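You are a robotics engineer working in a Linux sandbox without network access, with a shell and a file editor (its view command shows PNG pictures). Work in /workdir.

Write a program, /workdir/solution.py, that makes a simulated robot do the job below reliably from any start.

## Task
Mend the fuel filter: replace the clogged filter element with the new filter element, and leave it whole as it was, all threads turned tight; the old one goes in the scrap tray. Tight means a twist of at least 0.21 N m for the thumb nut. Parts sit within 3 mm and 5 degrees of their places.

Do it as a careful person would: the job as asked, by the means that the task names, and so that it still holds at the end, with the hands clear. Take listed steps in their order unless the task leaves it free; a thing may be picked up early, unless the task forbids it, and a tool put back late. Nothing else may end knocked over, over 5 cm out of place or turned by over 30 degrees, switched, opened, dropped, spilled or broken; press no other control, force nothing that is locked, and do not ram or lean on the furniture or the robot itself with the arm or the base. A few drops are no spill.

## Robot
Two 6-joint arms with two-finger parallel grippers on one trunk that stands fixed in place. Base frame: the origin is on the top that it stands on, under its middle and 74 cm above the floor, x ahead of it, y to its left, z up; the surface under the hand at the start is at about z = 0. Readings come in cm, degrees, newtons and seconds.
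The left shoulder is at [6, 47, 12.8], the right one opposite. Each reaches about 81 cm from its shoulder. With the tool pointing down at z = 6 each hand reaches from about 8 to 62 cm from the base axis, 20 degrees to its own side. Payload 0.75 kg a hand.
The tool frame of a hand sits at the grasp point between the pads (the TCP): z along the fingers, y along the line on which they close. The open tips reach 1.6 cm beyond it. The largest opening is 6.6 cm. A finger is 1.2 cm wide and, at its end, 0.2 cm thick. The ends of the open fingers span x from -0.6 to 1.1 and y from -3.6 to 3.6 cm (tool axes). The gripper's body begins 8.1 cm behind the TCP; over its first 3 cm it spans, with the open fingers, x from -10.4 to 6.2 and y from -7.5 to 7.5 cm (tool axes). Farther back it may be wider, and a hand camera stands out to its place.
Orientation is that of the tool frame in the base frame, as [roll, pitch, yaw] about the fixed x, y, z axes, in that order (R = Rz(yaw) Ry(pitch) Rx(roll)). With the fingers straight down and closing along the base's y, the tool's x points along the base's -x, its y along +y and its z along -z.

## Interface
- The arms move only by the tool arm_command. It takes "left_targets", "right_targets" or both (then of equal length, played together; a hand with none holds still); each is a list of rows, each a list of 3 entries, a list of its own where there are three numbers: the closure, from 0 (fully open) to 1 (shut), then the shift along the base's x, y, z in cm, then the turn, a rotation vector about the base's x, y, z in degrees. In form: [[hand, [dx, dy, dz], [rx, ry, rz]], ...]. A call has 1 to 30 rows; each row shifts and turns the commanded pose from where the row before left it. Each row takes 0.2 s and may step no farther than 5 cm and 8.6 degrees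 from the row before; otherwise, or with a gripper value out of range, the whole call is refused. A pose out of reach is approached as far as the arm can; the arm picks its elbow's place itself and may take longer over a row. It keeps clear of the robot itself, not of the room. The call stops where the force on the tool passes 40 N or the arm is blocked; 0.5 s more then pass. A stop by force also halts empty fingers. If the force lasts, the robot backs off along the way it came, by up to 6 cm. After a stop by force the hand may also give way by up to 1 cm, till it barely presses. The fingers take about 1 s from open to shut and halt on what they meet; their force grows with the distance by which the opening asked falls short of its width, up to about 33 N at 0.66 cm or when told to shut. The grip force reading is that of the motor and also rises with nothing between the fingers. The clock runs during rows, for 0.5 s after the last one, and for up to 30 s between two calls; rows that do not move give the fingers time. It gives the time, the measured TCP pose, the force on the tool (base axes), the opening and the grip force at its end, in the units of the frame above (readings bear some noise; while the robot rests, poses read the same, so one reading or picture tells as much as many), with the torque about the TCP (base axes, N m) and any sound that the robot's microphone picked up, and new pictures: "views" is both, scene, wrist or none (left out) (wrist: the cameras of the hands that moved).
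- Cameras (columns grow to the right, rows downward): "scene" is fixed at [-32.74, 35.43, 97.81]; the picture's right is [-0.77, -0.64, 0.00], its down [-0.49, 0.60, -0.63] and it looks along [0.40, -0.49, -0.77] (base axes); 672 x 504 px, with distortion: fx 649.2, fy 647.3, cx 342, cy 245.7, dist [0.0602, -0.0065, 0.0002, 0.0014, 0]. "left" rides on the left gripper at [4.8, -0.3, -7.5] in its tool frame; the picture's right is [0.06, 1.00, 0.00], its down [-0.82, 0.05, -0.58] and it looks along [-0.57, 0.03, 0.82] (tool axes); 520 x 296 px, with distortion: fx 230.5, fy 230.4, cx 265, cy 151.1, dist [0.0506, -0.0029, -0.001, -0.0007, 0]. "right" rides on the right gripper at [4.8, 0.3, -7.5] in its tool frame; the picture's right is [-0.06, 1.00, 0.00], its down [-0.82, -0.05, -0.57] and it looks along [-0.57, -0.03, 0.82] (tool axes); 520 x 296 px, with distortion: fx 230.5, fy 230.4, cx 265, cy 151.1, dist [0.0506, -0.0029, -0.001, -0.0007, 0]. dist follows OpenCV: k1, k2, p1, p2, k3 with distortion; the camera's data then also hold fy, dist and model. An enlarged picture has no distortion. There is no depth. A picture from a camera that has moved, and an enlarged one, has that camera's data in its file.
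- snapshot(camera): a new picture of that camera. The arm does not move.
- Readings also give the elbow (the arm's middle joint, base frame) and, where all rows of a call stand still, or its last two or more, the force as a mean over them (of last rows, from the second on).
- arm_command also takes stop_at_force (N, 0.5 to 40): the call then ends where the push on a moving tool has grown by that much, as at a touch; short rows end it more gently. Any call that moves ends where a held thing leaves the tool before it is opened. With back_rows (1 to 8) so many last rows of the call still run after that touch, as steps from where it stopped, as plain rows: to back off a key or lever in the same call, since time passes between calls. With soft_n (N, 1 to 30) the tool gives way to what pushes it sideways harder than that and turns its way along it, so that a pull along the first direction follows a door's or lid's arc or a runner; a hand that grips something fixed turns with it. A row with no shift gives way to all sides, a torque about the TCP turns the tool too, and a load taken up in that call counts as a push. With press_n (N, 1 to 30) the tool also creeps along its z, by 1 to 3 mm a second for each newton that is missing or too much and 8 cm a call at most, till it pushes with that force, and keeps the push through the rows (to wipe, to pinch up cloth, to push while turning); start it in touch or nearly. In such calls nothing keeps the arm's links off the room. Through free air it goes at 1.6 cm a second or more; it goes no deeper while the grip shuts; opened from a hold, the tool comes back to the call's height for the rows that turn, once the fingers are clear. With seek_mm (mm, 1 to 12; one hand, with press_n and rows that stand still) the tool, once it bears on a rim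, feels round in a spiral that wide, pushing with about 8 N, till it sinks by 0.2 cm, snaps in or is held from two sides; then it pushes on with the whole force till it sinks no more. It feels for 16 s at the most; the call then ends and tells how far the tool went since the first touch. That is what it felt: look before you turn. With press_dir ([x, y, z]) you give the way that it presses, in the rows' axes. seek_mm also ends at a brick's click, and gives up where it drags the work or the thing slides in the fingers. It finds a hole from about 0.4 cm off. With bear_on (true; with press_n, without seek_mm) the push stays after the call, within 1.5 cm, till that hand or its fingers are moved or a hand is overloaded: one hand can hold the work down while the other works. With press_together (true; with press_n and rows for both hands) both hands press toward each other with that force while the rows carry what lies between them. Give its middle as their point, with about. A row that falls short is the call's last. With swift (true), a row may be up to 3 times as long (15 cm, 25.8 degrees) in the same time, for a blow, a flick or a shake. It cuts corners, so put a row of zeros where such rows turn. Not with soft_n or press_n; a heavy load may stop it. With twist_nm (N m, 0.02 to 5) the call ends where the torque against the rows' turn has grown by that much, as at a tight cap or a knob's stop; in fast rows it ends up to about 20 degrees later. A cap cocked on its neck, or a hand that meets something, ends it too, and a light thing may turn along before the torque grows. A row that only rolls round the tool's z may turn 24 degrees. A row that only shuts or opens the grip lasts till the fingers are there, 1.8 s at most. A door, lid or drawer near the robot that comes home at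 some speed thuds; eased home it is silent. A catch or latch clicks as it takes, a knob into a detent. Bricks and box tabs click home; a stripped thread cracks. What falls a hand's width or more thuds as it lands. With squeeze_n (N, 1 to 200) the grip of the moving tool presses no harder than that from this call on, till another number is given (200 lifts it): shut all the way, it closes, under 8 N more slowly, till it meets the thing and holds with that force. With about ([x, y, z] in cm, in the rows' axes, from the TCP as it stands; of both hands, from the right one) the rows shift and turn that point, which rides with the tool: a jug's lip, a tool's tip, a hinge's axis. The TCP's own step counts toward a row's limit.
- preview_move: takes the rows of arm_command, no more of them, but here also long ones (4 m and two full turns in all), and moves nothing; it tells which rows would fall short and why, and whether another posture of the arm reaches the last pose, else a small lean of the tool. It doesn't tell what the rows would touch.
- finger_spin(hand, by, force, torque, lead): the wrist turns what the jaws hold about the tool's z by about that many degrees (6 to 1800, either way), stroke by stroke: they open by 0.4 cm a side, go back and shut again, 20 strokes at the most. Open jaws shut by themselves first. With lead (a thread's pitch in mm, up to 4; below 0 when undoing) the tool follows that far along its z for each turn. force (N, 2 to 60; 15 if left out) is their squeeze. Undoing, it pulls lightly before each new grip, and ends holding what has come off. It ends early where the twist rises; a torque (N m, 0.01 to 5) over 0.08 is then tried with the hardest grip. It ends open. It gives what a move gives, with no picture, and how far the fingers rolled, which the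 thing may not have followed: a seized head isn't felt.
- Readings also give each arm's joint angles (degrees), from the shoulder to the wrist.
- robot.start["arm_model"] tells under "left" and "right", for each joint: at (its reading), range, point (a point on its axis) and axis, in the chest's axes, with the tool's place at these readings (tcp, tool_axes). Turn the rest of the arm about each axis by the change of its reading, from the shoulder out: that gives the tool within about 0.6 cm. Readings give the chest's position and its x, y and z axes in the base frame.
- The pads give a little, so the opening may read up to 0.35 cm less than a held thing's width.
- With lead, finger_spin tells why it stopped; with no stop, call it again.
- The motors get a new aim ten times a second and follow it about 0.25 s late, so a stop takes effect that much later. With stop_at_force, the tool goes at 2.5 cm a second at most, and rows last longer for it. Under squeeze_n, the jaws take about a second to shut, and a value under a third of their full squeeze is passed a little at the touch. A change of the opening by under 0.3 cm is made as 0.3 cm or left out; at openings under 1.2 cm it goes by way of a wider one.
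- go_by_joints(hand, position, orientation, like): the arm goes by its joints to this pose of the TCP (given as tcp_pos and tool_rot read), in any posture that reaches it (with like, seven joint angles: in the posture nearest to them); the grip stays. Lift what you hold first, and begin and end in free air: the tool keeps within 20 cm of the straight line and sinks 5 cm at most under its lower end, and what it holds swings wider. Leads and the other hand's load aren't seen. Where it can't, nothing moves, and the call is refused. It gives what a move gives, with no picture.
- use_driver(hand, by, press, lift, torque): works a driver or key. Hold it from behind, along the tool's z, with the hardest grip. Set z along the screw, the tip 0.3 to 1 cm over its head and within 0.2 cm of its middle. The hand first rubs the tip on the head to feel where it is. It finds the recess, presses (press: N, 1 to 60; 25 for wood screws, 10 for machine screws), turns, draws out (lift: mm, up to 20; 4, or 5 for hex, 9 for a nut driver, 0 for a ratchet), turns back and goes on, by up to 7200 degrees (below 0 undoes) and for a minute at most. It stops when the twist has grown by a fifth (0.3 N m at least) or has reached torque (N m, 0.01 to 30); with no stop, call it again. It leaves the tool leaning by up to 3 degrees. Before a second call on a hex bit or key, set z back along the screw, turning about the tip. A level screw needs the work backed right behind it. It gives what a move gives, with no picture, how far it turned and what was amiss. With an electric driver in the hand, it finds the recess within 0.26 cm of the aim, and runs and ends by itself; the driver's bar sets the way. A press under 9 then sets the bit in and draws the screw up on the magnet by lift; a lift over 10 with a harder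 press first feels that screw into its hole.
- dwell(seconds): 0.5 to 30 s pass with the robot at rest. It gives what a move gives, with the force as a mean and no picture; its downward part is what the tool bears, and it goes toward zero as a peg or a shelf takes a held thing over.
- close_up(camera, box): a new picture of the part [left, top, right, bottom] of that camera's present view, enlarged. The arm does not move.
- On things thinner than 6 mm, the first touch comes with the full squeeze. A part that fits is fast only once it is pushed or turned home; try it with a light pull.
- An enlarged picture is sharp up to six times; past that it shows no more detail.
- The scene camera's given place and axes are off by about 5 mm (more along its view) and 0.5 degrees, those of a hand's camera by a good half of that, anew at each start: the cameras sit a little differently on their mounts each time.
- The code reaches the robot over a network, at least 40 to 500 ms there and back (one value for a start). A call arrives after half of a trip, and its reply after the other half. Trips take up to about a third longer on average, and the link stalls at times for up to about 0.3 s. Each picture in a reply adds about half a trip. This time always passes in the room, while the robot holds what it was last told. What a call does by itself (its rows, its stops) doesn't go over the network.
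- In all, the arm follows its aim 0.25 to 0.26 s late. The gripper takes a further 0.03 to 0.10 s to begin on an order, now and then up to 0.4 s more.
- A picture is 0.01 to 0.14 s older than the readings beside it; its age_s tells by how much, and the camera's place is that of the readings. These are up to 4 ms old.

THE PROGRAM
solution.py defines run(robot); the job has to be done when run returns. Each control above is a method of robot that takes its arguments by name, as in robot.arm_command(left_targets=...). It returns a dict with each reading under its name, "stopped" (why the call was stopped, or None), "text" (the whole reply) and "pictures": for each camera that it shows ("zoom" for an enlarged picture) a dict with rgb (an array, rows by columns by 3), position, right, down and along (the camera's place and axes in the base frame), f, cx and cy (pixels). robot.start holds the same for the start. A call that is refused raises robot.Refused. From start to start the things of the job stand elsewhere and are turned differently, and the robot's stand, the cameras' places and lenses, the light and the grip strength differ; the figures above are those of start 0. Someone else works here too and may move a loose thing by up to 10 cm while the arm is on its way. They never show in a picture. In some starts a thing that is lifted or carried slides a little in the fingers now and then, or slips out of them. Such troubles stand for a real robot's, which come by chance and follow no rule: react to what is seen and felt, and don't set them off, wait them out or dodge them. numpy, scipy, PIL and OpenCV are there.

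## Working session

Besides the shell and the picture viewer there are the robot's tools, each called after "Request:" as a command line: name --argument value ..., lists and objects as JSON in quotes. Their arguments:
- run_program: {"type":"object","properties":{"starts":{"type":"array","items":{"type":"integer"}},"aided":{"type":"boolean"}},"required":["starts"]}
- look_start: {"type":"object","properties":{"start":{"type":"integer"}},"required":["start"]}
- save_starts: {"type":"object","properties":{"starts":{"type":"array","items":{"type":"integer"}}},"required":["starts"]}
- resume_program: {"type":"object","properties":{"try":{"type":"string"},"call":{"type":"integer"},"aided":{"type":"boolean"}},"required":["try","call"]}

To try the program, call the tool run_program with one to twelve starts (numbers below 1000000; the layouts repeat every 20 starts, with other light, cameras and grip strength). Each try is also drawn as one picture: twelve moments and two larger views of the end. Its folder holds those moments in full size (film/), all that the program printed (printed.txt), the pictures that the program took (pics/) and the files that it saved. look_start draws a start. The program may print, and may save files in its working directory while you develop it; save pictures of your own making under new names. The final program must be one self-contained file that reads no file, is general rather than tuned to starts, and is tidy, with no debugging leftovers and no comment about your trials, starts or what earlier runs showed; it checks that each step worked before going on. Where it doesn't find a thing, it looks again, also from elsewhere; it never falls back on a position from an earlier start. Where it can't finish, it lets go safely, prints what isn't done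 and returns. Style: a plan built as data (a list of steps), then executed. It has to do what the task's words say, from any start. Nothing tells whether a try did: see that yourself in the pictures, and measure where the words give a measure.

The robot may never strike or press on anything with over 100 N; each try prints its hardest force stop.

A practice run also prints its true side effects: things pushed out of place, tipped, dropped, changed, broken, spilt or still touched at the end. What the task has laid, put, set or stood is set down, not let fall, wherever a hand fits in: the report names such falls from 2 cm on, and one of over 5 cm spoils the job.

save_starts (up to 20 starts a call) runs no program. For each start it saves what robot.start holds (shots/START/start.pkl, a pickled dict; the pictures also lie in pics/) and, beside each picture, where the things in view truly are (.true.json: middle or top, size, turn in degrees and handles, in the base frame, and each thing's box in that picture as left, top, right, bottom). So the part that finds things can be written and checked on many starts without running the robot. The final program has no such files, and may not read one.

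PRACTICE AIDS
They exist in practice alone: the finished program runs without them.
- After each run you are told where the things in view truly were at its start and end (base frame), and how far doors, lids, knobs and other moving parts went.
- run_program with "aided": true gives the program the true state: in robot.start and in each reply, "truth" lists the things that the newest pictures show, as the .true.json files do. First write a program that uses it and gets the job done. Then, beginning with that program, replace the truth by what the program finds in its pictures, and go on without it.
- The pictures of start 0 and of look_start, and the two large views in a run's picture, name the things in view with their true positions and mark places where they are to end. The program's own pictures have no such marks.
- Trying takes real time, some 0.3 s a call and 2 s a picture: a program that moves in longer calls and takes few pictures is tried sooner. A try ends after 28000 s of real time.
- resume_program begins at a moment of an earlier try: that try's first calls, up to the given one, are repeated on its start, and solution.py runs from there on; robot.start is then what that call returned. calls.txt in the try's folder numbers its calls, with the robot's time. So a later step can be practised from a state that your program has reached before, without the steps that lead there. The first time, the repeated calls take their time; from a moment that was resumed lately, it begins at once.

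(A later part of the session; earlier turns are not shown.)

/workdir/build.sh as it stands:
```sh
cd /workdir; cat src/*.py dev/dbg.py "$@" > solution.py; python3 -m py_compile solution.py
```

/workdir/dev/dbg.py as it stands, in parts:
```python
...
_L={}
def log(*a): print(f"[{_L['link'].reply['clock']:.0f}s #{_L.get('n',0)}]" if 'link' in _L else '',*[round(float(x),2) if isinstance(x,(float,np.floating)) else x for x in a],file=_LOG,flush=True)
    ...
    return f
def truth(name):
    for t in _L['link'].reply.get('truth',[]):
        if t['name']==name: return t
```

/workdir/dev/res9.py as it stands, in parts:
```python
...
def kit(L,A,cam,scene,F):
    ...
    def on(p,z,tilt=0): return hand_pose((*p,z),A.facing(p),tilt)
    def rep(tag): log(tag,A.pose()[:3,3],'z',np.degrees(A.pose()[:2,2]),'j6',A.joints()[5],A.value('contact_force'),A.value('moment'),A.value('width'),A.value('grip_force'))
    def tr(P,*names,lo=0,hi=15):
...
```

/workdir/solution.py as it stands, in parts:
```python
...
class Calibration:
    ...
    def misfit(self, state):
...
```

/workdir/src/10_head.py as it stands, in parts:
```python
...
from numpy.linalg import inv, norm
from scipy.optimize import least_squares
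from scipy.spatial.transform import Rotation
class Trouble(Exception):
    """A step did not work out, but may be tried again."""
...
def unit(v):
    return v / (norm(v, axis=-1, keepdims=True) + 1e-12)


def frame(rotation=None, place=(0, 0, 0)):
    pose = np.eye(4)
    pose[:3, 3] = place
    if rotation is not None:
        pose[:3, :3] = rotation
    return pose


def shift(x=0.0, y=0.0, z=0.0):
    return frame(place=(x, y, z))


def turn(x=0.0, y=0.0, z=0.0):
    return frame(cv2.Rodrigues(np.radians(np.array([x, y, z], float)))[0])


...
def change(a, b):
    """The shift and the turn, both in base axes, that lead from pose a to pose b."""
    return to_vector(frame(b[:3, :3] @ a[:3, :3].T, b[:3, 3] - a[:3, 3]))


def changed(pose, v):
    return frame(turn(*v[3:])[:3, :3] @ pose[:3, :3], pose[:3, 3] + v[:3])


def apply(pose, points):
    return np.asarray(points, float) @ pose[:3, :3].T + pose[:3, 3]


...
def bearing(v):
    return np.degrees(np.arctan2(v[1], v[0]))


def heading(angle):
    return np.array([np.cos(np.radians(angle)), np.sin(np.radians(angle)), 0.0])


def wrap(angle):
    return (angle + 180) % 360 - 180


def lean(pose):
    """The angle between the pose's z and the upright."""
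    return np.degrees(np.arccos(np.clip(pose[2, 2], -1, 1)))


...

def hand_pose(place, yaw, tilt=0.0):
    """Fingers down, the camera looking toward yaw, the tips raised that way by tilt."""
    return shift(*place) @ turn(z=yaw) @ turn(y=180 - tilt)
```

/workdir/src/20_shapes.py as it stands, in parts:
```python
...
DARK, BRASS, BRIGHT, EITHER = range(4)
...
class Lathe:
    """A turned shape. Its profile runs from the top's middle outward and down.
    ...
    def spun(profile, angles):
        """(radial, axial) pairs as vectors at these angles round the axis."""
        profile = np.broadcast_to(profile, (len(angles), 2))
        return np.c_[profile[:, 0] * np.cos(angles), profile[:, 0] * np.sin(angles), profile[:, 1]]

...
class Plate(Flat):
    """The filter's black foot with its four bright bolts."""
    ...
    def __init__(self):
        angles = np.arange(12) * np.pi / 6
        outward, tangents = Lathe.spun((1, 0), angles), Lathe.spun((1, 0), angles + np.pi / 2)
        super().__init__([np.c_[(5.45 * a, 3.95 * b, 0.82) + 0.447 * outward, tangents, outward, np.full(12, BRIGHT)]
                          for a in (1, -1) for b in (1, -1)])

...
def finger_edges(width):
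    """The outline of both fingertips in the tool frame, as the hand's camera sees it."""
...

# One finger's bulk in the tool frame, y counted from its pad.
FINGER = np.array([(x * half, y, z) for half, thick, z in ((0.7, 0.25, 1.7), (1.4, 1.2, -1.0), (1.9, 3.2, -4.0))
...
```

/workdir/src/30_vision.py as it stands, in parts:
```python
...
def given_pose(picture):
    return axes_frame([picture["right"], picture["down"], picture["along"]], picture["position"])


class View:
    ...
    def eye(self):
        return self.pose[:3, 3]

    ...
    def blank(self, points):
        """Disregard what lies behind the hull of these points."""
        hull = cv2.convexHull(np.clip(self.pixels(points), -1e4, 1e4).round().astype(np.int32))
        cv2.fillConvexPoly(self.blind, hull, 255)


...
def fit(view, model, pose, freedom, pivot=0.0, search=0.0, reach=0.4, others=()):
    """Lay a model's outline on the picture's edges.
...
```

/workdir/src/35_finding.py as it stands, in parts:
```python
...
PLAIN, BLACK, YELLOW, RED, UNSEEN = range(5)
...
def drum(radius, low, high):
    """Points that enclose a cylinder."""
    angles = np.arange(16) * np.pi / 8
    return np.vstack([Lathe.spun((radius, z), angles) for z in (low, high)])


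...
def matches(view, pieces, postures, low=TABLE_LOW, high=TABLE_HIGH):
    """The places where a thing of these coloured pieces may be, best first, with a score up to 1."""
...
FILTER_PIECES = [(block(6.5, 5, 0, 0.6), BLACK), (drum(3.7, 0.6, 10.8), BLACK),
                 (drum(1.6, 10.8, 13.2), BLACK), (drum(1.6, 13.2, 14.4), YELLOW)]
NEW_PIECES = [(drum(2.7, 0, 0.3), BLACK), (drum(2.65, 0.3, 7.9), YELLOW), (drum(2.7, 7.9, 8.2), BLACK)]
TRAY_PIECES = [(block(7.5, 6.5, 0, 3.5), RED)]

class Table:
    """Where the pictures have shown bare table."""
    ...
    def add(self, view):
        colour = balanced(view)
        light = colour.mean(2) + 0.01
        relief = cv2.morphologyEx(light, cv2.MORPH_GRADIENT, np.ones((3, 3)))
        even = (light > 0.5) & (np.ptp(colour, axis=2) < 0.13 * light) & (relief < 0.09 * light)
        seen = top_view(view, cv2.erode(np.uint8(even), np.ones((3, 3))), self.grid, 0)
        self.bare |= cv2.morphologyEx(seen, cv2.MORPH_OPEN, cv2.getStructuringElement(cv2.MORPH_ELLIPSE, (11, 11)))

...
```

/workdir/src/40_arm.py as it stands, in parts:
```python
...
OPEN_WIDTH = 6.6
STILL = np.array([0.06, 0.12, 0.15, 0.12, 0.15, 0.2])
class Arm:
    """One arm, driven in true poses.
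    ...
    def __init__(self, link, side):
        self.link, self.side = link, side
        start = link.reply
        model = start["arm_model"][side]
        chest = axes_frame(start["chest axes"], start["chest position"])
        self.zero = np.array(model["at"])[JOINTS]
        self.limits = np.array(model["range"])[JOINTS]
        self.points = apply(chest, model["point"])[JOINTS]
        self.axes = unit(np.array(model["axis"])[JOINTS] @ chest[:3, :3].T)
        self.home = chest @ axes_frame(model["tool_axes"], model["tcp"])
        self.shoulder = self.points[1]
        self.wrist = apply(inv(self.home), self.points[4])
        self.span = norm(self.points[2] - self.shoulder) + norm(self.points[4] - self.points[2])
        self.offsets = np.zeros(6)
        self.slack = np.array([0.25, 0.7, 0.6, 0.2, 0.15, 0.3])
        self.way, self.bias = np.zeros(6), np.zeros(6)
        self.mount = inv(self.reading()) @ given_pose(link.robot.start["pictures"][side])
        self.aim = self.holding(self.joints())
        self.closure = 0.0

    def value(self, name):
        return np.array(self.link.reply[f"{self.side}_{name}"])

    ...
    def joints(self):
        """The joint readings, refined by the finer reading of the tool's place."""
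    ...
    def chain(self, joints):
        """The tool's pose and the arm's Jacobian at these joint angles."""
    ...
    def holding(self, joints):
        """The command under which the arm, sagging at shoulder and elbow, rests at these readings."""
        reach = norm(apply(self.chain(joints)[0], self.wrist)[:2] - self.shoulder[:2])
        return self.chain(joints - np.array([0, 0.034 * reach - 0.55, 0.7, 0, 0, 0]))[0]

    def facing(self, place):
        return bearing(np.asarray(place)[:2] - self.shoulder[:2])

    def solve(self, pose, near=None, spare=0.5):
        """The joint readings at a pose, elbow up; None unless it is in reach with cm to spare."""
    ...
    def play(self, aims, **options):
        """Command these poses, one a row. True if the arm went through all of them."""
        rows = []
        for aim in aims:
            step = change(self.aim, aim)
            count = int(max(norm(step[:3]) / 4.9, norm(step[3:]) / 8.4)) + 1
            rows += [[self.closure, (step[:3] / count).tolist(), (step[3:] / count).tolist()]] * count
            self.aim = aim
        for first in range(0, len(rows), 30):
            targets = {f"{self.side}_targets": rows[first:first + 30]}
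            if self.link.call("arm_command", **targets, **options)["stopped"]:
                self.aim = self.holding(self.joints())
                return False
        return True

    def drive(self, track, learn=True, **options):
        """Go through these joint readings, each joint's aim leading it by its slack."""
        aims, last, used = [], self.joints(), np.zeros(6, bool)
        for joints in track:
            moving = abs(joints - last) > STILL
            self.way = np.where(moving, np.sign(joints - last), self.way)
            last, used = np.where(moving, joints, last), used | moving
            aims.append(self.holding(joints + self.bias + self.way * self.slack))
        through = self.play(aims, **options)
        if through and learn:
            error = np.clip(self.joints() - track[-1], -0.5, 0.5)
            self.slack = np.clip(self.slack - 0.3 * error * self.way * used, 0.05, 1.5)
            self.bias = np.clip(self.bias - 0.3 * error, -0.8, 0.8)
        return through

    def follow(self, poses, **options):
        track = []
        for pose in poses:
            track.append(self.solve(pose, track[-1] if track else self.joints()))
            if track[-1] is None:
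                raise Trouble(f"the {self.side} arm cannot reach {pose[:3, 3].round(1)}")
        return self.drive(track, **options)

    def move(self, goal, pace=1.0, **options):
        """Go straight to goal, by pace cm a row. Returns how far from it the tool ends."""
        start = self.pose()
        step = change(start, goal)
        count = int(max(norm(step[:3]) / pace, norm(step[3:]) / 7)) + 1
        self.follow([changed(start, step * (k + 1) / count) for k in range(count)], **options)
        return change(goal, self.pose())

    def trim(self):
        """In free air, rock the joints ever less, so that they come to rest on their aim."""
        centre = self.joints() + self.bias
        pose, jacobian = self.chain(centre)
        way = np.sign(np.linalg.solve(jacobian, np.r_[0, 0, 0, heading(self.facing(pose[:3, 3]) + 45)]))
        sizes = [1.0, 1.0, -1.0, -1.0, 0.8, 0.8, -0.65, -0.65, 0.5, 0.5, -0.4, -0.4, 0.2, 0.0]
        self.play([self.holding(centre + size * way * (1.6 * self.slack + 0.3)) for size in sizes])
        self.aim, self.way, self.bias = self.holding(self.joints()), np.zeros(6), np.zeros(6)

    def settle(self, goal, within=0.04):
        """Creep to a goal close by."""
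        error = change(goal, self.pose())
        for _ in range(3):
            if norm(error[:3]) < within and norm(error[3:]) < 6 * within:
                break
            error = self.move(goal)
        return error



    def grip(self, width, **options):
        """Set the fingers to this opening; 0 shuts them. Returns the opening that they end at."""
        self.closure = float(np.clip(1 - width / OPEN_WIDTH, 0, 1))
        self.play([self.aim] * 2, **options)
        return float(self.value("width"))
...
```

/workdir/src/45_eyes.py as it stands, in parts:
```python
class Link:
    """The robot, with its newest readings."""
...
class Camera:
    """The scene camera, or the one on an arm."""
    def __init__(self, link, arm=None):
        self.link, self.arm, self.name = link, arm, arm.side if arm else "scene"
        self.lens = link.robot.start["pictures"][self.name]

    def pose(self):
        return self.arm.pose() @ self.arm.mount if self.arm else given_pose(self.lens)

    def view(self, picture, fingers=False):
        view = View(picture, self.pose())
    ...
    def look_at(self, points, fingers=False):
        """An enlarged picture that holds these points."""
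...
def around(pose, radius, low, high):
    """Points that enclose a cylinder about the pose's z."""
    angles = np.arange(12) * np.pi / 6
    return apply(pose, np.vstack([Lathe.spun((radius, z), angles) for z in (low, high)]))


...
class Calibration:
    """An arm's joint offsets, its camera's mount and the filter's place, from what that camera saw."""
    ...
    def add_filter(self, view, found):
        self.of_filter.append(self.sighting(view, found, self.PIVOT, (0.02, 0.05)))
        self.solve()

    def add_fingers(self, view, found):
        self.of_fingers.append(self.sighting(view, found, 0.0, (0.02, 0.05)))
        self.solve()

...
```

```bash
cd /workdir && python3 - <<'E'
import re
def sub(f,a,b):
    s=open(f).read(); assert a in s,(f,a); open(f,'w').write(s.replace(a,b))
s=open('src/20_shapes.py').read()
i=s.index("# One finger's bulk")
s=s[:i]+'''def element(sides):
    return Lathe((0.9, 0, None), (0.9, 8.2, None, BRIGHT), (2.62, 8.2, DARK), (2.7, 8.12, DARK), (2.7, 7.9, DARK),
                 (2.6, 7.9, sides), (2.6, 0.3, None), (2.7, 0.3, DARK), (2.7, 0, DARK), (0.9, 0, None))


NUT = Lathe((0.425, 0, None), (0.425, 1.8, None, BRASS), (1.526, 1.8, BRASS), (1.606, 1.72, BRASS),
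            (1.606, 0.58, BRASS), (0.9, 0.58, BRASS), (0.9, 0, BRASS), (0.425, 0, None))
COVER = Lathe((0.6, 3.6, None), (0.6, 5.8, None), (1.5, 5.8, DARK), (1.6, 5.7, DARK), (1.6, 4.02, None),
              (3.55, 4.02, DARK), (3.7, 3.87, DARK), (3.7, 0, DARK), (3.4, 0, None), (3.4, 3.6, None),
              (0.6, 3.6, None))
NEW_ELEMENT, OLD_ELEMENT = element(BRASS), element(DARK)
BOWL = Lathe((0, 13.9, None), (0.4, 13.9, None), (0.4, 12.2, None), (0.52, 12.2, None), (0.52, 1.8, None),
             (3.05, 1.8, None), (3.05, 7.45, None, BRIGHT), (3.25, 7.45, None), (3.25, 6.7, None),
             (3.83, 6.7, EITHER), (3.83, 1.1, None, DARK), (3.84, 0.65, None), (0, 0.65, None))
PLATE = Plate()

# One finger's bulk in the tool frame, y counted from its pad.
FINGER = np.array([(x * half, y, z) for half, thick, z in ((0.7, 0.25, 1.7), (1.4, 1.2, -1.0), (1.9, 3.2, -4.0))
                   for x in (1, -1) for y in (-0.05, thick)])
# The bulk of the open hand: fingers, rail, the bracket on its far side and the camera on its near side.
HAND = np.vstack([(FINGER + (0, 3.3, 0)) * (1, side, 1) for side in (1, -1)] +
                 [[(x, y, -7.0) for x in (-2.5, 2.5, 6.5) for y in np.linspace(-7.5, 7.5, 7)],
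                  [(x, y, -8.1) for x in (-10.4, -7.8, -5.2) for y in (-3, 0, 3)]])


'''
open('src/20_shapes.py','w').write(s)

sub('src/35_finding.py','''TRAY_PIECES =''','''OLD_PIECES = [(drum(2.7, 0, 8.2), BLACK)]
COVER_PIECES = [(drum(3.7, 0, 4), BLACK), (drum(1.6, 4, 5.8), BLACK)]
NUT_PIECES = [(drum(1.6, 0.5, 1.8), YELLOW)]
TRAY_PIECES =''')
open('src/35_finding.py','a').write('\n\n')

s=open('src/40_arm.py').read()
i=s.index("    def drive(")
s=s[:i]+'''    def follow(self, poses, **options):
        """Go through these poses, each joint's aim leading it by its slack. True if the arm went through."""
        aims, last = [], self.joints()
        self.goal, self.moved = last, np.zeros(6, bool)
        for pose in poses:
            self.goal = self.solve(pose, self.goal)
            if self.goal is None:
                raise Trouble(f"the {self.side} arm cannot reach {pose[:3, 3].round(1)}")
            moving = abs(self.goal - last) > STILL
            self.way = np.where(moving, np.sign(self.goal - last), self.way)
            last, self.moved = np.where(moving, self.goal, last), self.moved | moving
            aims.append(self.holding(self.goal + self.bias + self.way * self.slack))
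        return self.play(aims, **options)

    def learn(self):
        """After a short move through free air, correct slack and bias by where the joints came to rest."""
        error = np.clip(self.joints() - self.goal, -0.5, 0.5)
        self.slack = np.clip(self.slack - 0.3 * error * self.way * self.moved, 0.05, 1.5)
        self.bias = np.clip(self.bias - 0.3 * error, -0.8, 0.8)

    def relax(self):
        """Stop pushing."""
        self.way = np.zeros(6)
        self.play([self.holding(self.joints() + self.bias)])

    def trim(self):
        """In free air, rock the joints ever less, so that they come to rest on their aim."""
        centre = self.joints() + self.bias
        pose, jacobian = self.chain(centre)
        way = np.sign(np.linalg.solve(jacobian, np.r_[0, 0, 0, heading(self.facing(pose[:3, 3]) + 45)]))
        sizes = [1.0, 1.0, -1.0, -1.0, 0.8, 0.8, -0.65, -0.65, 0.5, 0.5, -0.4, -0.4, 0.2, 0.0]
        through = self.play([self.holding(centre + size * way * (1.6 * self.slack + 0.3)) for size in sizes])
        self.aim, self.way, self.bias = self.holding(self.joints()), np.zeros(6), np.zeros(6)
        return through

    def between(self, start, goal, share):
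        """A pose on the straight way from start to goal, on which the wrist rolls within its range."""
        ends = [(self.facing(pose[:3, 3]), yaw_of(pose)) for pose in (start, goal)]
        rolls = [wrap(facing - yaw) for facing, yaw in ends]
        first, last = (turn(z=-yaw_of(pose)) @ pose for pose in (start, goal))
        place = start[:3, 3] + share * (goal[:3, 3] - start[:3, 3])
        yaw = self.facing(place) - rolls[0] - share * (rolls[1] - rolls[0])
        return frame((turn(z=yaw) @ changed(first, share * change(first, last)))[:3, :3], place)

    def grip(self, width):
        """Set the fingers to this opening; 0 shuts them. Returns the opening that they end at."""
        self.closure = float(np.clip(1 - width / OPEN_WIDTH, 0, 1))
        self.play([self.aim] * 2)
        return float(self.value("width"))

    def roll(self, angle, pace=23.0, rest=0, **options):
        """Roll about the tool's own axis, then stand still for some rows. True if the arm went through."""
        count = int(abs(angle) / pace) + 1
        rows = [[self.closure, [0, 0, 0], (self.aim[:3, 2] * angle / count).tolist()]] * count
        self.aim = self.aim @ turn(z=angle)
        return self.send(rows + [[self.closure, [0, 0, 0], [0, 0, 0]]] * rest, **options)


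'''
s=s.replace('''            self.aim = aim
        for first in range''','''            self.aim = aim
        return self.send(rows, **options)

    def send(self, rows, **options):
        for first in range''')
s=s.replace('''        self.way, self.bias = np.zeros(6), np.zeros(6)
        self.mount''','''        self.way, self.bias = np.zeros(6), np.zeros(6)
        self.goal, self.moved = self.joints(), np.zeros(6, bool)
        self.mount''')
open('src/40_arm.py','w').write(s)

sub('src/10_head.py','''def hand_pose(''','''def straight(corners, pace):
    """Poses along straight lines through the corners, the first left out, at most pace cm or 7 degrees apart."""
    poses = []
    for a, b in zip(corners, corners[1:]):
        step = change(a, b)
        count = int(max(norm(step[:3]) / pace, norm(step[3:]) / 7)) + 1
        poses += [changed(a, step * (k + 1) / count) for k in range(count)]
    return poses


def apart(a, b):
    """The level distance between two poses."""
    return norm(a[:2, 3] - b[:2, 3])


def yaw_of(pose):
    """The bearing square to the pose's y: for a hand, the way that its camera looks."""
    return bearing(pose[:2, 1]) - 90


def hand_pose(''')
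sub('src/10_head.py','from scipy.optimize','from scipy.ndimage import maximum_filter1d\nfrom scipy.optimize')

s=open('src/45_eyes.py').read()
s='# ---------------------------------------------------------------- cameras\n\n'+s
s=s.replace('''        self.lens = link.robot.start["pictures"][self.name]

    def pose(self):
        return self.arm.pose() @ self.arm.mount if self.arm else given_pose(self.lens)
''','''        self.lens = link.robot.start["pictures"][self.name]
        self.stand = given_pose(self.lens)

    def pose(self):
        return self.arm.pose() @ self.arm.mount if self.arm else self.stand
''')
s=s.replace('''    angles = np.arange(12) * np.pi / 6
    return apply(pose, np.vstack([Lathe.spun((radius, z), angles) for z in (low, high)]))
''','''    return apply(pose, drum(radius, low, high))
''')
open('src/45_eyes.py','w').write(s+'\n\n')
E
cat > src/50_bench.py <<'E'
# ---------------------------------------------------------------- the things of the job

ON_FILTER, ON_TABLE, IN_TRAY, IN_HAND, LOST = range(5)
STUD_TOP = 13.9
TRAY_FLOOR = 0.4
CRUISE = 10.0  # nothing passes over the table lower than this
PINCH = 1.2  # where the pads bear, along the tool's z


class Part:
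    """A loose part. Its pose is that of its foot, which rests at the height seat when on the filter."""

    def __init__(self, name, shape, pieces, seat, pinch, width, state):
        self.name, self.shape, self.pieces = name, shape, pieces
        self.seat, self.pinch, self.width = seat, pinch, width
        self.state, self.pose = state, None

    def hold(self, tilt):
        """Its pose in the tool frame of a hand that takes it, standing, with this tilt."""
        return inv(hand_pose((0, 0, self.pinch), 0, tilt) @ shift(z=-PINCH))

    def bulk(self, margin=0.0):
        return drum(self.shape.radius + margin, -margin, self.shape.height + margin)


class Bench:
    """What is known of the table and of the things on it."""

    def __init__(self):
        self.table, self.filter, self.tray = Table(), None, None
        self.parts = {"nut": Part("thumb nut", NUT, NUT_PIECES, 12.6, 1.05, 3.1, ON_FILTER),
                      "cover": Part("cover", COVER, COVER_PIECES, 6.8, 4.75, 3.1, ON_FILTER),
                      "old": Part("clogged element", OLD_ELEMENT, OLD_PIECES, 1.8, 6.9, 5.3, ON_FILTER),
                      "new": Part("new element", NEW_ELEMENT, NEW_PIECES, 1.8, 6.9, 5.3, LOST)}
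        self.fixtures = [(0.0, 0.0, 4.5, 18.0)]

    def fitted(self, but=None):
        """The filter as it stands: its shapes, each at its height."""
        return [(PLATE, 0), (BOWL, 0)] + [(part.shape, part.seat) for part in self.parts.values()
                                          if part.state == ON_FILTER and part is not but]

    def obstacles(self):
        """Upright cylinders round all that is known: x, y, radius, height."""
        rows = list(self.fixtures)
        if self.filter is not None:
            rows += [(*self.filter[:2, 3], *size) for size in ((7.5, 4.5), (3.9, 10.9), (1.7, 14.4))]
        if self.tray is not None:
            rows += [(*apply(self.tray, (x, y, 0))[:2], 5.2, 3.5) for x in (-3.7, 3.7) for y in (-3.2, 3.2)]
        for part in self.parts.values():
            if part.state in (ON_TABLE, IN_TRAY):
                points = apply(part.pose, part.bulk())
                middle = points.mean(0)[:2]
                rows.append((*middle, norm(points[:, :2] - middle, axis=1).max(), points[:, 2].max()))
        return np.array(rows)

    def rise(self, points, but=None, margin=1.5):
        """How far the points must rise to clear all that is known, except what stands at the pose but."""
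        rows = self.obstacles()
        if but is not None:
            rows = rows[norm(rows[:, :2] - but[:2, 3], axis=1) > 2]
        near = norm(points[:, None, :2] - rows[:, :2], axis=2) < rows[:, 2] + margin
        return max(0.0, (np.where(near, rows[:, 3] + margin, 0) - points[:, 2:]).max())

    def risk(self, points):
        """How deep the points may be in unknown things, taken to slope up from the bare table's border."""
        return max(0.0, (1.5 * (2 - self.table.room(points)) - points[:, 2]).max())

    def free_spots(self):
        """Places to set a part down at: on bare table and near the filter, the best first."""
        points = self.table.grid[::3, ::3].reshape(-1, 3)
        rows = self.obstacles()
        room = np.minimum(self.table.room(points),
                          (norm(points[:, None, :2] - rows[:, :2], axis=2) - rows[:, 2] - 1).min(1))
        cost = norm(points - self.filter[:3, 3], axis=1) - 4 * np.minimum(room, 7.5)
        return [shift(*points[k]) for k in np.argsort(cost) if room[k] > 4.5]


E
cat > src/60_hand.py <<'E'
# ---------------------------------------------------------------- hands

TOUCH = 5.0  # N
PIVOT = Calibration.PIVOT


class Hand:
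    """An arm with its camera, and what it holds."""

    def __init__(self, link, side, bench):
        self.bench, self.arm = bench, Arm(link, side)
        self.camera = Camera(link, self.arm)
        self.filter = None  # the filter's pose as this hand has measured it
        self.part, self.hold = None, None
        bench.fixtures.append((*self.arm.shoulder[:2], 6.0, 14.0))

    # ---- moving

    def check(self, through):
        """Raise if the hand has lost what it held, or was stopped."""
        part = self.part
        if part and self.arm.value("width") < part.width - 1:
            part.state, part.pose, self.part = LOST, self.arm.pose() @ self.hold, None
            raise Trouble(f"the {part.name} slipped out of the fingers")
        if not through:
            raise Trouble(f"the {self.arm.side} arm was stopped")

    def move(self, goal, pace=1.0):
        self.check(self.arm.follow(straight([self.arm.pose(), goal], pace)))

    def settle(self, goal, within=0.05):
        """Creep to a goal close by, in free air."""
        for _ in range(5):
            error = change(goal, self.arm.pose())
            if norm(error[:2]) < within and abs(error[2]) < 3 * within and norm(error[3:]) < 8 * within:
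                return
            self.move(goal, 0.5)
            self.arm.learn()

    def rise(self, pose):
        """How far the hand and its load must rise from a pose to pass over everything."""
        points = apply(pose, np.vstack([HAND, apply(self.hold, self.part.bulk())]) if self.part else HAND)
        return max(self.bench.rise(points), CRUISE - points[:, 2].min())

    def travel(self, goal):
        """Go to a goal by way of a safe height."""
        start = self.arm.pose()
        swing = abs(wrap(self.arm.facing(start[:3, 3]) - yaw_of(start)) - wrap(self.arm.facing(goal[:3, 3]) - yaw_of(goal)))
        count = int(max(apart(start, goal) / 2.2, swing / 7)) + 1
        way = [self.arm.between(start, goal, k / count) for k in range(count + 1)]
        heights = maximum_filter1d([pose[2, 3] + self.rise(pose) for pose in way], 3)
        way = [shift(z=height - pose[2, 3]) @ pose for height, pose in zip(heights, way)]
        self.check(self.arm.follow(straight([start, way[0]], 1.2) + straight(way, 2.6) +
                                   straight([way[-1], goal], 1.2) + [goal]))

    def park(self):
        goal = hand_pose((*(self.arm.shoulder[:2] + (22, 0)), 32), 0)
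        if apart(self.arm.pose(), goal) > 6:
            self.travel(goal)

    def lower(self, goal, beyond=0.0, step=0.4):
        """Go down in small steps to goal and on by beyond, until the tool bears on something.

        Returns the height over the goal at which it does, or None.
        """
        height, pushes = self.arm.pose()[2, 3] - goal[2, 3] + beyond, []
        for left in np.linspace(height, 0, int(abs(height) / step) + 2)[1:]:
            self.check(self.arm.follow([shift(z=left - beyond) @ goal]))
            pushes.append(self.arm.value("contact_force")[2])
            if pushes[-1] - np.median(pushes[-6:-1] or pushes) > TOUCH:
                return self.arm.pose()[2, 3] - goal[2, 3]
            self.arm.learn()
        return None

    # ---- choosing poses

    def reaches(self, pose):
        return self.arm.solve(pose, spare=2.5) is not None

    def vantage(self, target, back, above, roll=0.0):
        """A pose from which the camera looks down on a point, tilted no more than the reach calls for."""
        for tilt in (0, 10, 20, 30, 40):
            pose = (shift(*target) @ turn(z=self.arm.facing(target)) @ turn(y=-tilt) @ turn(z=-roll) @
                    hand_pose((-back, 0, above), 0))
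            pose = shift(z=self.rise(pose)) @ pose
            if self.reaches(pose):
                return pose
        raise Trouble(f"the {self.arm.side} hand cannot look at {np.round(target)}")

    def stance(self, place, hold, rolls=range(-90, 91, 15)):
        """The handiest pose that puts a part, held so, upright at a place; None if there is none."""
        on_filter = apart(place, self.bench.filter) < 2
        lift = shift(z=(STUD_TOP + 2 if on_filter else CRUISE) - place[2, 3])
        options = []
        for roll in rolls:
            pose = shift(*place[:3, 3]) @ turn(z=self.arm.facing(place[:3, 3]) - roll) @ inv(hold)
            points = apply(pose, HAND)
            if not self.bench.rise(points, but=place, margin=1.0):
                options.append((abs(roll) / 30 + (0 if on_filter else self.bench.risk(points)), roll, pose))
        return next((pose for _, _, pose in sorted(options) if self.reaches(pose) and self.reaches(lift @ pose)), None)

    # ---- looking

    def look(self, points=None):
        """A picture, enlarged on the points if any are given, without what the hand holds."""
        view = self.camera.look() if points is None else self.camera.look_at(points)
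        if self.part:
            view.blank(apply(self.arm.pose() @ self.hold, self.part.bulk(0.3)))
        return view

    def calibrate(self):
        """Measure the arm's errors and the filter's place, by looking at the filter from several sides."""
        guess, model = self.bench.filter, self.bench.fitted()
        self.arm.grip(OPEN_WIDTH)
        self.travel(self.vantage(apply(guess, (0, 0, PIVOT)), 9, 17))
        view = self.look()
        tries = [fit(view, model, guess @ turn(z=yaw), (2, 2, 1, 5, 5, 8), PIVOT, search=5, reach=0.8)
                 for yaw in range(-90, 90, 12)]
        found = max(tries, key=lambda found: found.support * found.count)
        if found.support < 0.45:
            raise Trouble("the filter is not where it seemed to be")
        calibration = Calibration(self.arm, shift(*guess[:3, 3]) @ turn(z=yaw_of(found.pose)))
        calibration.add_filter(view, found)
        for back, above, roll in ((7, 14, 0), (3, 10, 70), (3, 10, -70), (0, 8, 0)):
            self.travel(self.vantage(apply(calibration.filter, (0, 0, PIVOT)), back, above, roll))
            view = self.look(around(calibration.filter, 6.5, 0, 15))
            found = fit(view, model, calibration.filter, (0.8, 0.8, 0.8, 3, 3, 4), PIVOT, search=1.5, reach=0.5)
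            if found.support < 0.45:
                raise Trouble("the filter could not be measured")
            calibration.add_filter(view, found)
            if not roll:
                view = self.camera.look_at(around(self.arm.pose(), 4.5, 0, 1.6), fingers=True)
                found = fit(view, [(finger_edges(self.arm.value("width")), 0)], self.arm.pose(),
                            (0.3, 0.3, 0.3, 0.4, 0.4, 0.4), search=0.5, reach=0.3)
                if found.support > 0.4:
                    calibration.add_fingers(view, found)
        self.filter = self.bench.filter = calibration.filter

    def measure(self, part, doubt):
        """Correct the place of a part that rests within doubt cm of where it is thought to be. True if it does."""
        view = self.look(apply(part.pose, part.bulk(doubt + 0.7)))
        found = fit(view, [(part.shape, 0)], part.pose, (doubt, doubt, 0.2, 1.5, 1.5, 0.1), part.pinch, search=doubt)
        if found.support > 0.5:
            moved = (found.pose - part.pose) @ (0, 0, part.pinch, 1)
            part.pose = shift(*moved[:2]) @ part.pose
        return found.support > 0.5

    def measure_hold(self):
        """Look how the part sits in the fingers."""
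        part, tool = self.part, self.arm.pose()
        view = self.camera.look_at(apply(tool @ self.hold, part.bulk(0.8)))
        found = fit(view, [(part.shape, 0)], tool @ self.hold, (0.3, 0.1, 0.3, 1.5, 4, 0.1), part.pinch, search=0.8)
        if found.support > 0.4:
            self.hold = inv(tool) @ found.pose

    def seated(self, part):
        """Look whether a part sits on the filter as it should."""
        self.travel(self.vantage(apply(self.filter, (0, 0, PIVOT)), 5, 11))
        view, rest = self.look(around(self.filter, 6, 0, 15)), self.bench.fitted(but=part)
        whole = fit(view, rest, self.filter, (0.3, 0.3, 0.2, 0.4, 0.4, 1), PIVOT, search=0.5,
                    others=[(part.shape, self.filter @ shift(z=part.seat))]).pose
        seat = whole @ shift(z=part.seat)
        found = fit(view, [(part.shape, 0)], seat, (0.1, 0.1, 0.6, 2, 2, 0.1), part.shape.height,
                    others=[(shape, whole @ shift(z=z)) for shape, z in rest])
        error = inv(seat @ shift(z=part.shape.height)) @ found.pose @ shift(z=part.shape.height)
        return found.support > 0.35 and norm(error[:3, 3]) < 0.3 and lean(error) < 5

    # ---- taking and putting

    def approach(self, part, hold, rolls=range(-90, 91, 15)):
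        """Bring the open fingers round a part."""
        self.arm.grip(OPEN_WIDTH)
        if part.state == ON_FILTER:
            part.pose = self.filter @ shift(z=part.seat)
        grip = self.stance(part.pose, hold, rolls)
        if grip is None:
            raise Trouble(f"the {self.arm.side} hand cannot get at the {part.name}")
        offset = shift(*-part.pose[:3, 3]) @ grip

        def aim(doubt):
            if part.state != ON_FILTER and not self.measure(part, doubt):
                part.state = LOST
                raise Trouble(f"the {part.name} is not where it was")
            return shift(*part.pose[:3, 3]) @ offset

        top = part.shape.height - part.pinch + 2.0
        self.travel(shift(z=max(top + 1, self.rise(grip))) @ grip)
        self.check(self.arm.trim())
        grip = aim(2.5)
        self.move(shift(z=top) @ grip)
        self.settle(shift(z=top) @ grip, 0.1)
        grip = aim(0.8)
        if self.lower(grip) is not None:
            raise Trouble(f"the fingers met something on their way to the {part.name}")
        self.settle(aim(0.6))

    def close_on(self, part, hold):
        if abs(self.arm.grip(0) - part.width) > 0.35:
            self.arm.grip(OPEN_WIDTH)
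            raise Trouble(f"the fingers did not close on the {part.name} as they should")
        self.part, self.hold, part.state = part, hold, IN_HAND

    def take(self, part, hold):
        """Take a part and lift it clear."""
        clear = STUD_TOP + 2 if part.state == ON_FILTER else 3.0
        self.approach(part, hold)
        grip = self.arm.pose()
        self.close_on(part, hold)
        self.move(shift(z=clear - part.pose[2, 3]) @ grip, 0.5)

    def offer(self, place, entry, rolls=range(-90, 91, 15)):
        """Bring the held part to the height entry over a place. Returns the pose that puts it there."""
        goal = self.stance(place, self.hold, rolls)
        if goal is None:
            raise Trouble(f"the {self.arm.side} hand cannot bring the {self.part.name} to its place")
        target, hover = goal @ self.hold, shift(z=entry - place[2, 3])
        self.travel(shift(z=1.2) @ hover @ goal)
        self.check(self.arm.trim())
        self.measure_hold()
        goal = target @ inv(self.hold)
        self.settle(hover @ goal)
        return goal

    def insert(self, goal, entry, depth):
        """Lower the held part along the stud until it bears within depth of the goal; try aside where it catches."""
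        hover = shift(z=entry - (goal @ self.hold)[2, 3])
        for aside in [(0, 0)] + [size * heading(angle)[:2] for size in (0.17, 0.32) for angle in range(0, 360, 72)]:
            self.settle(hover @ shift(*aside) @ goal)
            height = self.lower(shift(*aside) @ goal, beyond=1.5)
            if height is not None and height < depth:
                return height
            self.move(shift(z=0.5) @ hover @ goal, 0.5)
        raise Trouble(f"the {self.part.name} does not go onto the stud")

    def set_down(self, place, state):
        """Stand the held part at a place."""
        goal = self.offer(place, place[2, 3] + (4.5 if state == IN_TRAY else 2.0))
        height = self.lower(goal, beyond=1.5)
        if height is None or height > 0.7:
            raise Trouble(f"the {self.part.name} did not come to stand where it should")
        self.let_go(state, shift(*(self.arm.pose() @ self.hold)[:2, 3], place[2, 3]))

    def let_go(self, state, pose):
        """Open the fingers and draw them back from the part."""
        part, self.part = self.part, None
        part.state, part.pose = state, pose
        self.arm.relax()
        self.arm.grip(OPEN_WIDTH)
        self.move(shift(z=part.shape.height - part.pinch + 2.5) @ self.arm.pose(), 0.6)


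E
cat > src/65_nut.py <<'E'
# ---------------------------------------------------------------- the thread

PITCH = 0.125
STROKE = 145.0  # the wrist rolls this far to either side
TIGHT = 0.33  # N m, with a margin over the 0.21 asked
MOST_STROKES = 16


class Thread:
    """The thumb nut on its stud, and the hand that turns it."""

    def __init__(self, hand, nut):
        self.hand, self.arm, self.nut = hand, hand.arm, nut
        self.hold = nut.hold(0)
        self.length = 0.0  # how far the nut was turned to get it off

    def wrist(self):
        return self.arm.joints()[5]

    def twist(self):
        """The torque against turning home."""
        return self.arm.value("moment")[2]

    def grip_pose(self, turns):
        """The pose that grips the nut when it is this many degrees off its seat, the wrist as it is."""
        place = self.hand.filter[:3, 3] + (0, 0, self.nut.seat + PITCH * max(turns, 0) / 360)
        return shift(*place) @ turn(z=yaw_of(self.arm.pose())) @ inv(self.hold)

    def regrip(self, roll, turns):
        """Open, wind the wrist back to roll, centre the hand and shut."""
        self.arm.grip(self.nut.width + 1.8)
        self.hand.check(self.arm.roll(roll - self.wrist()))
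        self.hand.settle(self.grip_pose(turns), 0.1)
        if abs(self.arm.grip(0) - self.nut.width) > 0.35:
            raise Trouble("the fingers did not close on the thumb nut as they should")

    def comes_off(self):
        """Pull lightly at the nut. If the thread holds it, the hand goes back."""
        aim, height = self.arm.aim, self.arm.pose()[2, 3]
        self.hand.check(self.arm.play([shift(z=z) @ aim for z in (0.4, 0.8, 1.2, 1.3, 1.3)]))
        if self.arm.pose()[2, 3] - height > 0.55 and self.arm.value("width") > self.nut.width - 0.35:
            return True
        self.hand.check(self.arm.play([aim] * 2))
        return False

    def undo(self):
        """Unscrew the nut and lift it off."""
        self.hand.approach(self.nut, self.hold, rolls=[0])
        for stroke in range(MOST_STROKES):
            self.regrip(STROKE, self.length)
            first = 30 if stroke == 0 else 0
            self.hand.check((not first or self.arm.roll(-first, 5)) and self.arm.roll(first - 2 * STROKE))
            self.length += 2 * STROKE
            if self.length > 1200 and self.comes_off():
                self.hand.close_on(self.nut, self.hold)
                self.hand.move(shift(z=2) @ self.arm.pose(), 0.5)
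                return
        raise Trouble("the thumb nut does not come off")

    def start(self):
        """Set the held nut on the stud and turn it until the thread has taken it."""
        hand, entry = self.hand, STUD_TOP + 0.5
        goal = hand.offer(hand.filter @ shift(z=STUD_TOP - 0.5), entry, rolls=[-STROKE])
        for _ in range(3):
            hand.insert(goal, entry, 0.3)
            hand.check(self.arm.roll(2 * STROKE, 12, twist_nm=0.2))
            if not self.comes_off():
                self.nut.state, hand.part = ON_FILTER, None
                return
            hand.travel(shift(z=2.5) @ goal)
        raise Trouble("the thread does not take the thumb nut")

    def do_up(self):
        """Run the nut down, at first in whole strokes, then in short steps until it is tight."""
        left, free = self.length - 2 * STROKE, []
        while left > 2 * STROKE + 450:
            self.regrip(-STROKE, left)
            left -= 2 * STROKE
            self.hand.check(self.arm.roll(2 * STROKE, twist_nm=0.15))
        for _ in range(MOST_STROKES):
            self.regrip(-STROKE, left)
            left, twist = left - 2 * STROKE, 0.0
            while self.wrist() < STROKE or (twist > 0.1 and self.wrist() < STROKE + 20):
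                self.hand.check(self.arm.roll(3 if twist > 0.1 else 12, 6, rest=2))
                twist = self.twist() - np.median(free or [self.twist()])
                if twist > TIGHT:
                    return
                if twist < 0.1:
                    free.append(self.twist())
        raise Trouble("the thumb nut does not get tight")


E
cat > src/70_job.py <<'E'
# ---------------------------------------------------------------- the job

UPRIGHT = [np.eye(4)]
TURNED = [turn(z=yaw) for yaw in range(0, 180, 15)]


class Job:
    """The steps of the job. Each may be run again after a Trouble, and goes on from how things stand."""

    def __init__(self, robot):
        link = Link(robot)
        self.bench, self.scene = Bench(), Camera(link)
        self.hands = [Hand(link, side, self.bench) for side in ("left", "right")]
        self.main, self.thread = None, None

    def use(self, hand):
        """Get the other hand out of this one's way."""
        for other in self.hands:
            if other is not hand:
                other.park()
        return hand

    def nearest(self, pose):
        return min(self.hands, key=lambda hand: norm(pose[:2, 3] - hand.arm.shoulder[:2]))

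    def outlooks(self, near=None):
        """Pictures of the table from ever more places."""
        if near is not None:
            hand = self.use(self.nearest(near))
            hand.travel(hand.vantage((*near[:2, 3], 0), 10, 25))
            yield hand.look()
        for hand in self.hands:
            hand.park()
        yield self.scene.look()
        for hand in self.hands:
            for angle in (80, 50, 110, 20):
                way = heading(-angle * np.sign(hand.arm.shoulder[1]))
                self.use(hand).travel(hand_pose(hand.arm.shoulder * (1, 1, 0) + 24 * way + (0, 0, 30), bearing(way)))
                yield hand.look()

    def find_filter(self):
        for view in self.outlooks():
            found = matches(view, FILTER_PIECES, TURNED[::2])
            if found and found[0].score > 0.45:
                self.bench.filter = found[0].pose
                self.main = self.use(self.nearest(self.bench.filter))
                self.main.calibrate()
                self.thread = Thread(self.main, self.bench.parts["nut"])
                if view.pose is self.scene.stand:
                    seen, true = (apply(pose, (0, 0, 7)) - view.eye for pose in (found[0].pose, self.bench.filter))
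                    self.scene.stand = shift(*view.eye) @ swing(seen, true) @ shift(*-view.eye) @ view.pose
                    view.pose = self.scene.stand
                    self.bench.table.add(view)
                return
        raise Trouble("the filter was not found")

    def map_table(self):
        hand, middle = self.main, self.bench.filter[:3, 3]
        for back, roll in ((6, 90), (6, -90), (24, 0)):
            hand.travel(hand.vantage(middle, back, 27, roll))
            self.bench.table.add(hand.look())

    def find_tray(self):
        for view in self.outlooks(self.bench.tray):
            found = matches(view, TRAY_PIECES, TURNED)
            if found and found[0].score > 0.62:
                self.bench.tray = found[0].pose
                return
        raise Trouble("the scrap tray was not found")

    def find(self, key):
        """Look for a part until a hand has seen it from close by."""
        part = self.bench.parts[key]
        for view in self.outlooks(part.pose):
            for match in matches(view, part.pieces, UPRIGHT)[:2]:
                if match.score > 0.5 and self.bench.table.room(match.pose[:3, 3]) > -9:
                    hand, part.pose = self.use(self.nearest(match.pose)), match.pose
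                    hand.travel(hand.vantage(part.pose[:3, 3], 7, 22))
                    if hand.measure(part, 3.0):
                        part.state = ON_TABLE
                        return
        raise Trouble(f"the {part.name} was not found")

    def fetch(self, key, place_for):
        """Get a part into the hand that can best bring it to place_for(hand). Returns that hand."""
        part = self.bench.parts[key]
        if part.state == IN_HAND:
            return next(hand for hand in self.hands if hand.part is part)
        if part.state == LOST:
            self.find(key)
        if part.state == ON_FILTER:
            part.pose = self.bench.filter @ shift(z=part.seat)
        options = [(tilt + 15 * (hand.filter is None), index, tilt)
                   for index, hand in enumerate(self.hands) for tilt in (0, 10, 20, 30)]
        for _, index, tilt in sorted(options):
            hand, hold = self.hands[index], part.hold(tilt)
            if all(hand.stance(place, hold) is not None for place in (part.pose, place_for(hand))):
                if self.use(hand).filter is None:
                    hand.calibrate()
                hand.take(part, hold)
                return hand
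        raise Trouble(f"no hand can move the {part.name}")

    def unscrew(self):
        self.thread.undo()

    def set_aside(self, key):
        part = self.bench.parts[key]
        spot = next((spot for spot in self.bench.free_spots()
                     if 20 < norm(spot[:2, 3] - self.main.arm.shoulder[:2]) < 50
                     and self.main.stance(spot, part.hold(0), range(-45, 46, 15)) is not None), None)
        if spot is None:
            raise Trouble(f"there is no room for the {part.name}")
        self.fetch(key, lambda hand: spot).set_down(spot, ON_TABLE)

    def scrap(self, key):
        def place_for(hand):
            way = unit((hand.arm.shoulder - self.bench.tray[:3, 3])[:2])
            return shift(*(self.bench.tray[:2, 3] + way), TRAY_FLOOR)

        hand = self.fetch(key, place_for)
        hand.set_down(place_for(hand), IN_TRAY)

    def mount(self, key):
        part = self.bench.parts[key]
        hand = self.fetch(key, lambda hand: self.bench.filter @ shift(z=part.seat))
        seat, entry = hand.filter @ shift(z=part.seat), STUD_TOP + 0.8
        hand.insert(hand.offer(seat, entry), entry, 0.4)
        hand.let_go(ON_FILTER, seat)
        if not hand.seated(part):
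            raise Trouble(f"the {part.name} does not sit as it should")

    def start_nut(self):
        self.fetch("nut", lambda hand: self.bench.filter @ shift(z=STUD_TOP))
        self.thread.start()

    def tighten(self):
        self.thread.do_up()
        self.main.arm.grip(OPEN_WIDTH)
        if not self.main.seated(self.bench.parts["nut"]):
            raise Trouble("the thumb nut is not down on the cover")

    def withdraw(self):
        for hand in self.hands:
            hand.park()


Step = namedtuple("Step", "title action parts", defaults=[()])

PLAN = [
    Step("find and measure the filter", Job.find_filter),
    Step("look for free room on the table", Job.map_table),
    Step("find the scrap tray", Job.find_tray),
    Step("find the new element", Job.find, ["new"]),
    Step("unscrew the thumb nut", Job.unscrew),
    Step("set the thumb nut aside", Job.set_aside, ["nut"]),
    Step("set the cover aside", Job.set_aside, ["cover"]),
    Step("put the clogged element in the scrap tray", Job.scrap, ["old"]),
    Step("put the new element in", Job.mount, ["new"]),
    Step("put the cover on", Job.mount, ["cover"]),
    Step("start the thumb nut on its thread", Job.start_nut),
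    Step("turn the thumb nut tight", Job.tighten),
    Step("take the hands away", Job.withdraw),
]
ATTEMPTS = 3


def carry_out(job, step):
    for _ in range(ATTEMPTS):
        try:
            step.action(job, *step.parts)
            return True
        except Trouble as trouble:
            print(f"{step.title}: {trouble}")
    return False


def run(robot):
    job = Job(robot)
    for index, step in enumerate(PLAN):
        if not carry_out(job, step):
            print("Not done:", "; ".join(step.title for step in PLAN[index:]))
            return
    print("Done: the filter is whole and tight with the new element, and the old one is in the scrap tray.")
E
tail -c 200 src/10_head.py | cat -A | tail -4; tail -c 100 src/30_vision.py | cat -A | tail -3
```

```text
    """Fingers down, the camera looking toward yaw, the tips raised that way by tilt."""$
    return shift(*place) @ turn(z=yaw) @ turn(y=180 - tilt)$
$
$
    return Fit(pose @ shift(z=-pivot), weight, good.mean(), good.sum())$
$
$
```

```bash
cd /workdir && python3 - <<'E'
s=open('dev/dbg.py').read()
i=s.index('def truth(name)')
s=s[:i]+'''def truth(name):
    for t in _L['link'].reply.get('truth',[]):
        if t['name']==name: return t
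_NAMES={'thumb nut':'thumb nut','cover':'filter cover','clogged element':'clogged filter element','new element':'new filter element'}
def _tr(part):
    t=truth(_NAMES[part.name])
    return 'true -' if not t else f"true {t['centre']} tilt {t.get('tilt')}"
def _mid(part,pose): return apply(pose,(0,0,part.shape.height/2))
def _wrap(cls,name,after=None,before=None):
    f=getattr(cls,name)
    def g(self,*a,**k):
        if before: before(self,*a,**k)
        r=f(self,*a,**k)
        if after: after(self,r,*a,**k)
        return r
    setattr(cls,name,g)
_seen={}
def _watch(self,r,name,**k):
    if 'truth' in r and name in('snapshot','close_up'):
        for t in r['truth']:
            c=np.array(t.get('centre',t.get('top'))); o=_seen.get(t['name']); _seen[t['name']]=c
            if o is not None and norm(c-o)>.25 and t['name'] not in [_NAMES[h.part.name] for h in _L['job'].hands if h.part]: log('   TRUTH moved',t['name'],o,'->',c,'tilt',t.get('tilt'))
_wrap(Link,'call',_watch)
def _job(self,r,robot):
    _L['job']=self; _L['link']=self.scene.link
    for t in robot.start.get('truth',[]): _seen[t['name']]=np.array(t.get('centre',t.get('top')))
_wrap(Job,'__init__',_job)
_print=print
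def print(*a): log('PRINT',*a); _print(*a)
_co=carry_out
def carry_out(job,step):
    log('=====',step.title)
    try: _pickle.dump(_state(job),open(f"state_{_L.get('n',0)}.pkl",'wb'))
    except Exception as e: log('no state',e)
    return _co(job,step)
def _state(job):
    b=job.bench; key={id(p):k for k,p in b.parts.items()}
    return dict(bench=dict(filter=b.filter,tray=b.tray),bare=b.table.bare,parts={k:{n:v for n,v in vars(p).items() if n not in('shape','pieces')} for k,p in b.parts.items()},stand=job.scene.stand,
      hands=[dict(filter=h.filter,hold=h.hold,part=key.get(id(h.part)),arm={n:v for n,v in vars(h.arm).items() if n!='link'}) for h in job.hands],main=job.hands.index(job.main) if job.main else None,length=job.thread.length if job.thread else 0)
_fit2=fit
def fit(view,model,pose,freedom,pivot=0.0,search=0.0,reach=0.4,others=()):
    f=_fit2(view,model,pose,freedom,pivot,search,reach,others); _L['fit']=f; _L['d']=change(pose@shift(z=pivot),f.pose@shift(z=pivot)); _L.setdefault('fits',[]).append((round(float(f.support),2),_L['d'].round(2).tolist())); return f
def _fs(): return f"sup {_L['fit'].support:.2f} d {_L['d']}"
_wrap(Calibration,'add_filter',lambda s,r,v,f: log('  cal filter',round(f.support,2),f.count,'state',s.state,'misfit',abs(s.misfit(s.state)[21:]).max()))
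_wrap(Calibration,'add_fingers',lambda s,r,v,f: log('  cal fingers',_fs()))
_wrap(Hand,'calibrate',lambda s,r: log(' calibrated',s.arm.side,s.filter[:3,3],yaw_of(s.filter),'true',truth('filter cover')))
_wrap(Hand,'measure',lambda s,r,p,d: log('  measure',p.name,d,r,_fs(),_mid(p,p.pose),_tr(p)))
_wrap(Hand,'measure_hold',lambda s,r: log('  hold',s.part.name,_fs(),_mid(s.part,s.arm.pose()@s.hold),'tilt',lean(s.arm.pose()@s.hold),_tr(s.part)))
_wrap(Hand,'seated',lambda s,r,p: log('  seated',p.name,r,_L['fits'][-2:],_tr(p)))
_wrap(Hand,'travel',lambda s,r,g: log('  travel',s.arm.side,g[:3,3],'tilt',round(180-lean(g)),'j6',round(s.arm.joints()[5]),'err',change(g,s.arm.pose())))
_wrap(Hand,'settle',lambda s,r,g,w=0: log('  settle',change(g,s.arm.pose()),'F',s.arm.value('contact_force')))
_wrap(Hand,'close_on',lambda s,r,p,h: log(' closed',p.name,s.arm.value('width'),s.arm.value('grip_force')))
_wrap(Hand,'let_go',lambda s,r,st,p: log(' let go',p[:3,3]))
def _lo(s,g,*a,**k): _L['lo']=(g,[])
def _lo2(s,r,g,*a,**k):
    R=np.array(_L.pop('lo')[1]); log('  lower ->',r,'n',len(R),'lat max',norm(R[:,:2],axis=1).max(),'end',R[-1,:3],'Fz',R[:,5].round().astype(int).tolist(),'Fxy',R[-1,3:5],'slack',s.arm.slack)
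_wrap(Hand,'lower',_lo2,_lo)
def _fo(s,r,*a,**k):
    if 'lo' in _L: _L['lo'][1].append(np.r_[change(_L['lo'][0],s.pose())[:3],s.value('contact_force')])
_wrap(Arm,'follow',_fo)
def _ro(s,r,angle,*a,**k):
    if s.closure==1: log('  roll',round(angle),'j6',round(s.joints()[5]),s.pose()[:3,3],'lean',np.degrees(s.pose()[:2,2]),'F',s.value('contact_force'),'Mz',float(s.value('moment')[2]),'w',s.value('width'))
_wrap(Arm,'roll',_ro)
_wrap(Thread,'comes_off',lambda s,r: log('  comes off',r,s.arm.pose()[2,3]))
_wrap(Job,'find_tray',lambda s,r: log(' tray',s.bench.tray[:3,3],yaw_of(s.bench.tray),truth('scrap')))
def _map(s,r):
    cv2.imwrite('table.png',cv2.resize(s.bench.table.bare[::-1,::-1]*255,None,fx=2,fy=2,interpolation=0))
_wrap(Job,'map_table',_map)
_ma=matches
def matches(view,pieces,postures,*a,**k):
    r=_ma(view,pieces,postures,*a,**k); log('  matches',[(round(float(m.score),2),m.pose[:2,3].round(1).tolist()) for m in r[:3]]); return r
'''
open('dev/dbg.py','w').write(s)
E
./build.sh && python3 -m pyflakes solution.py 2>&1 | head
```

```text
python3.13: No module named pyflakes
```

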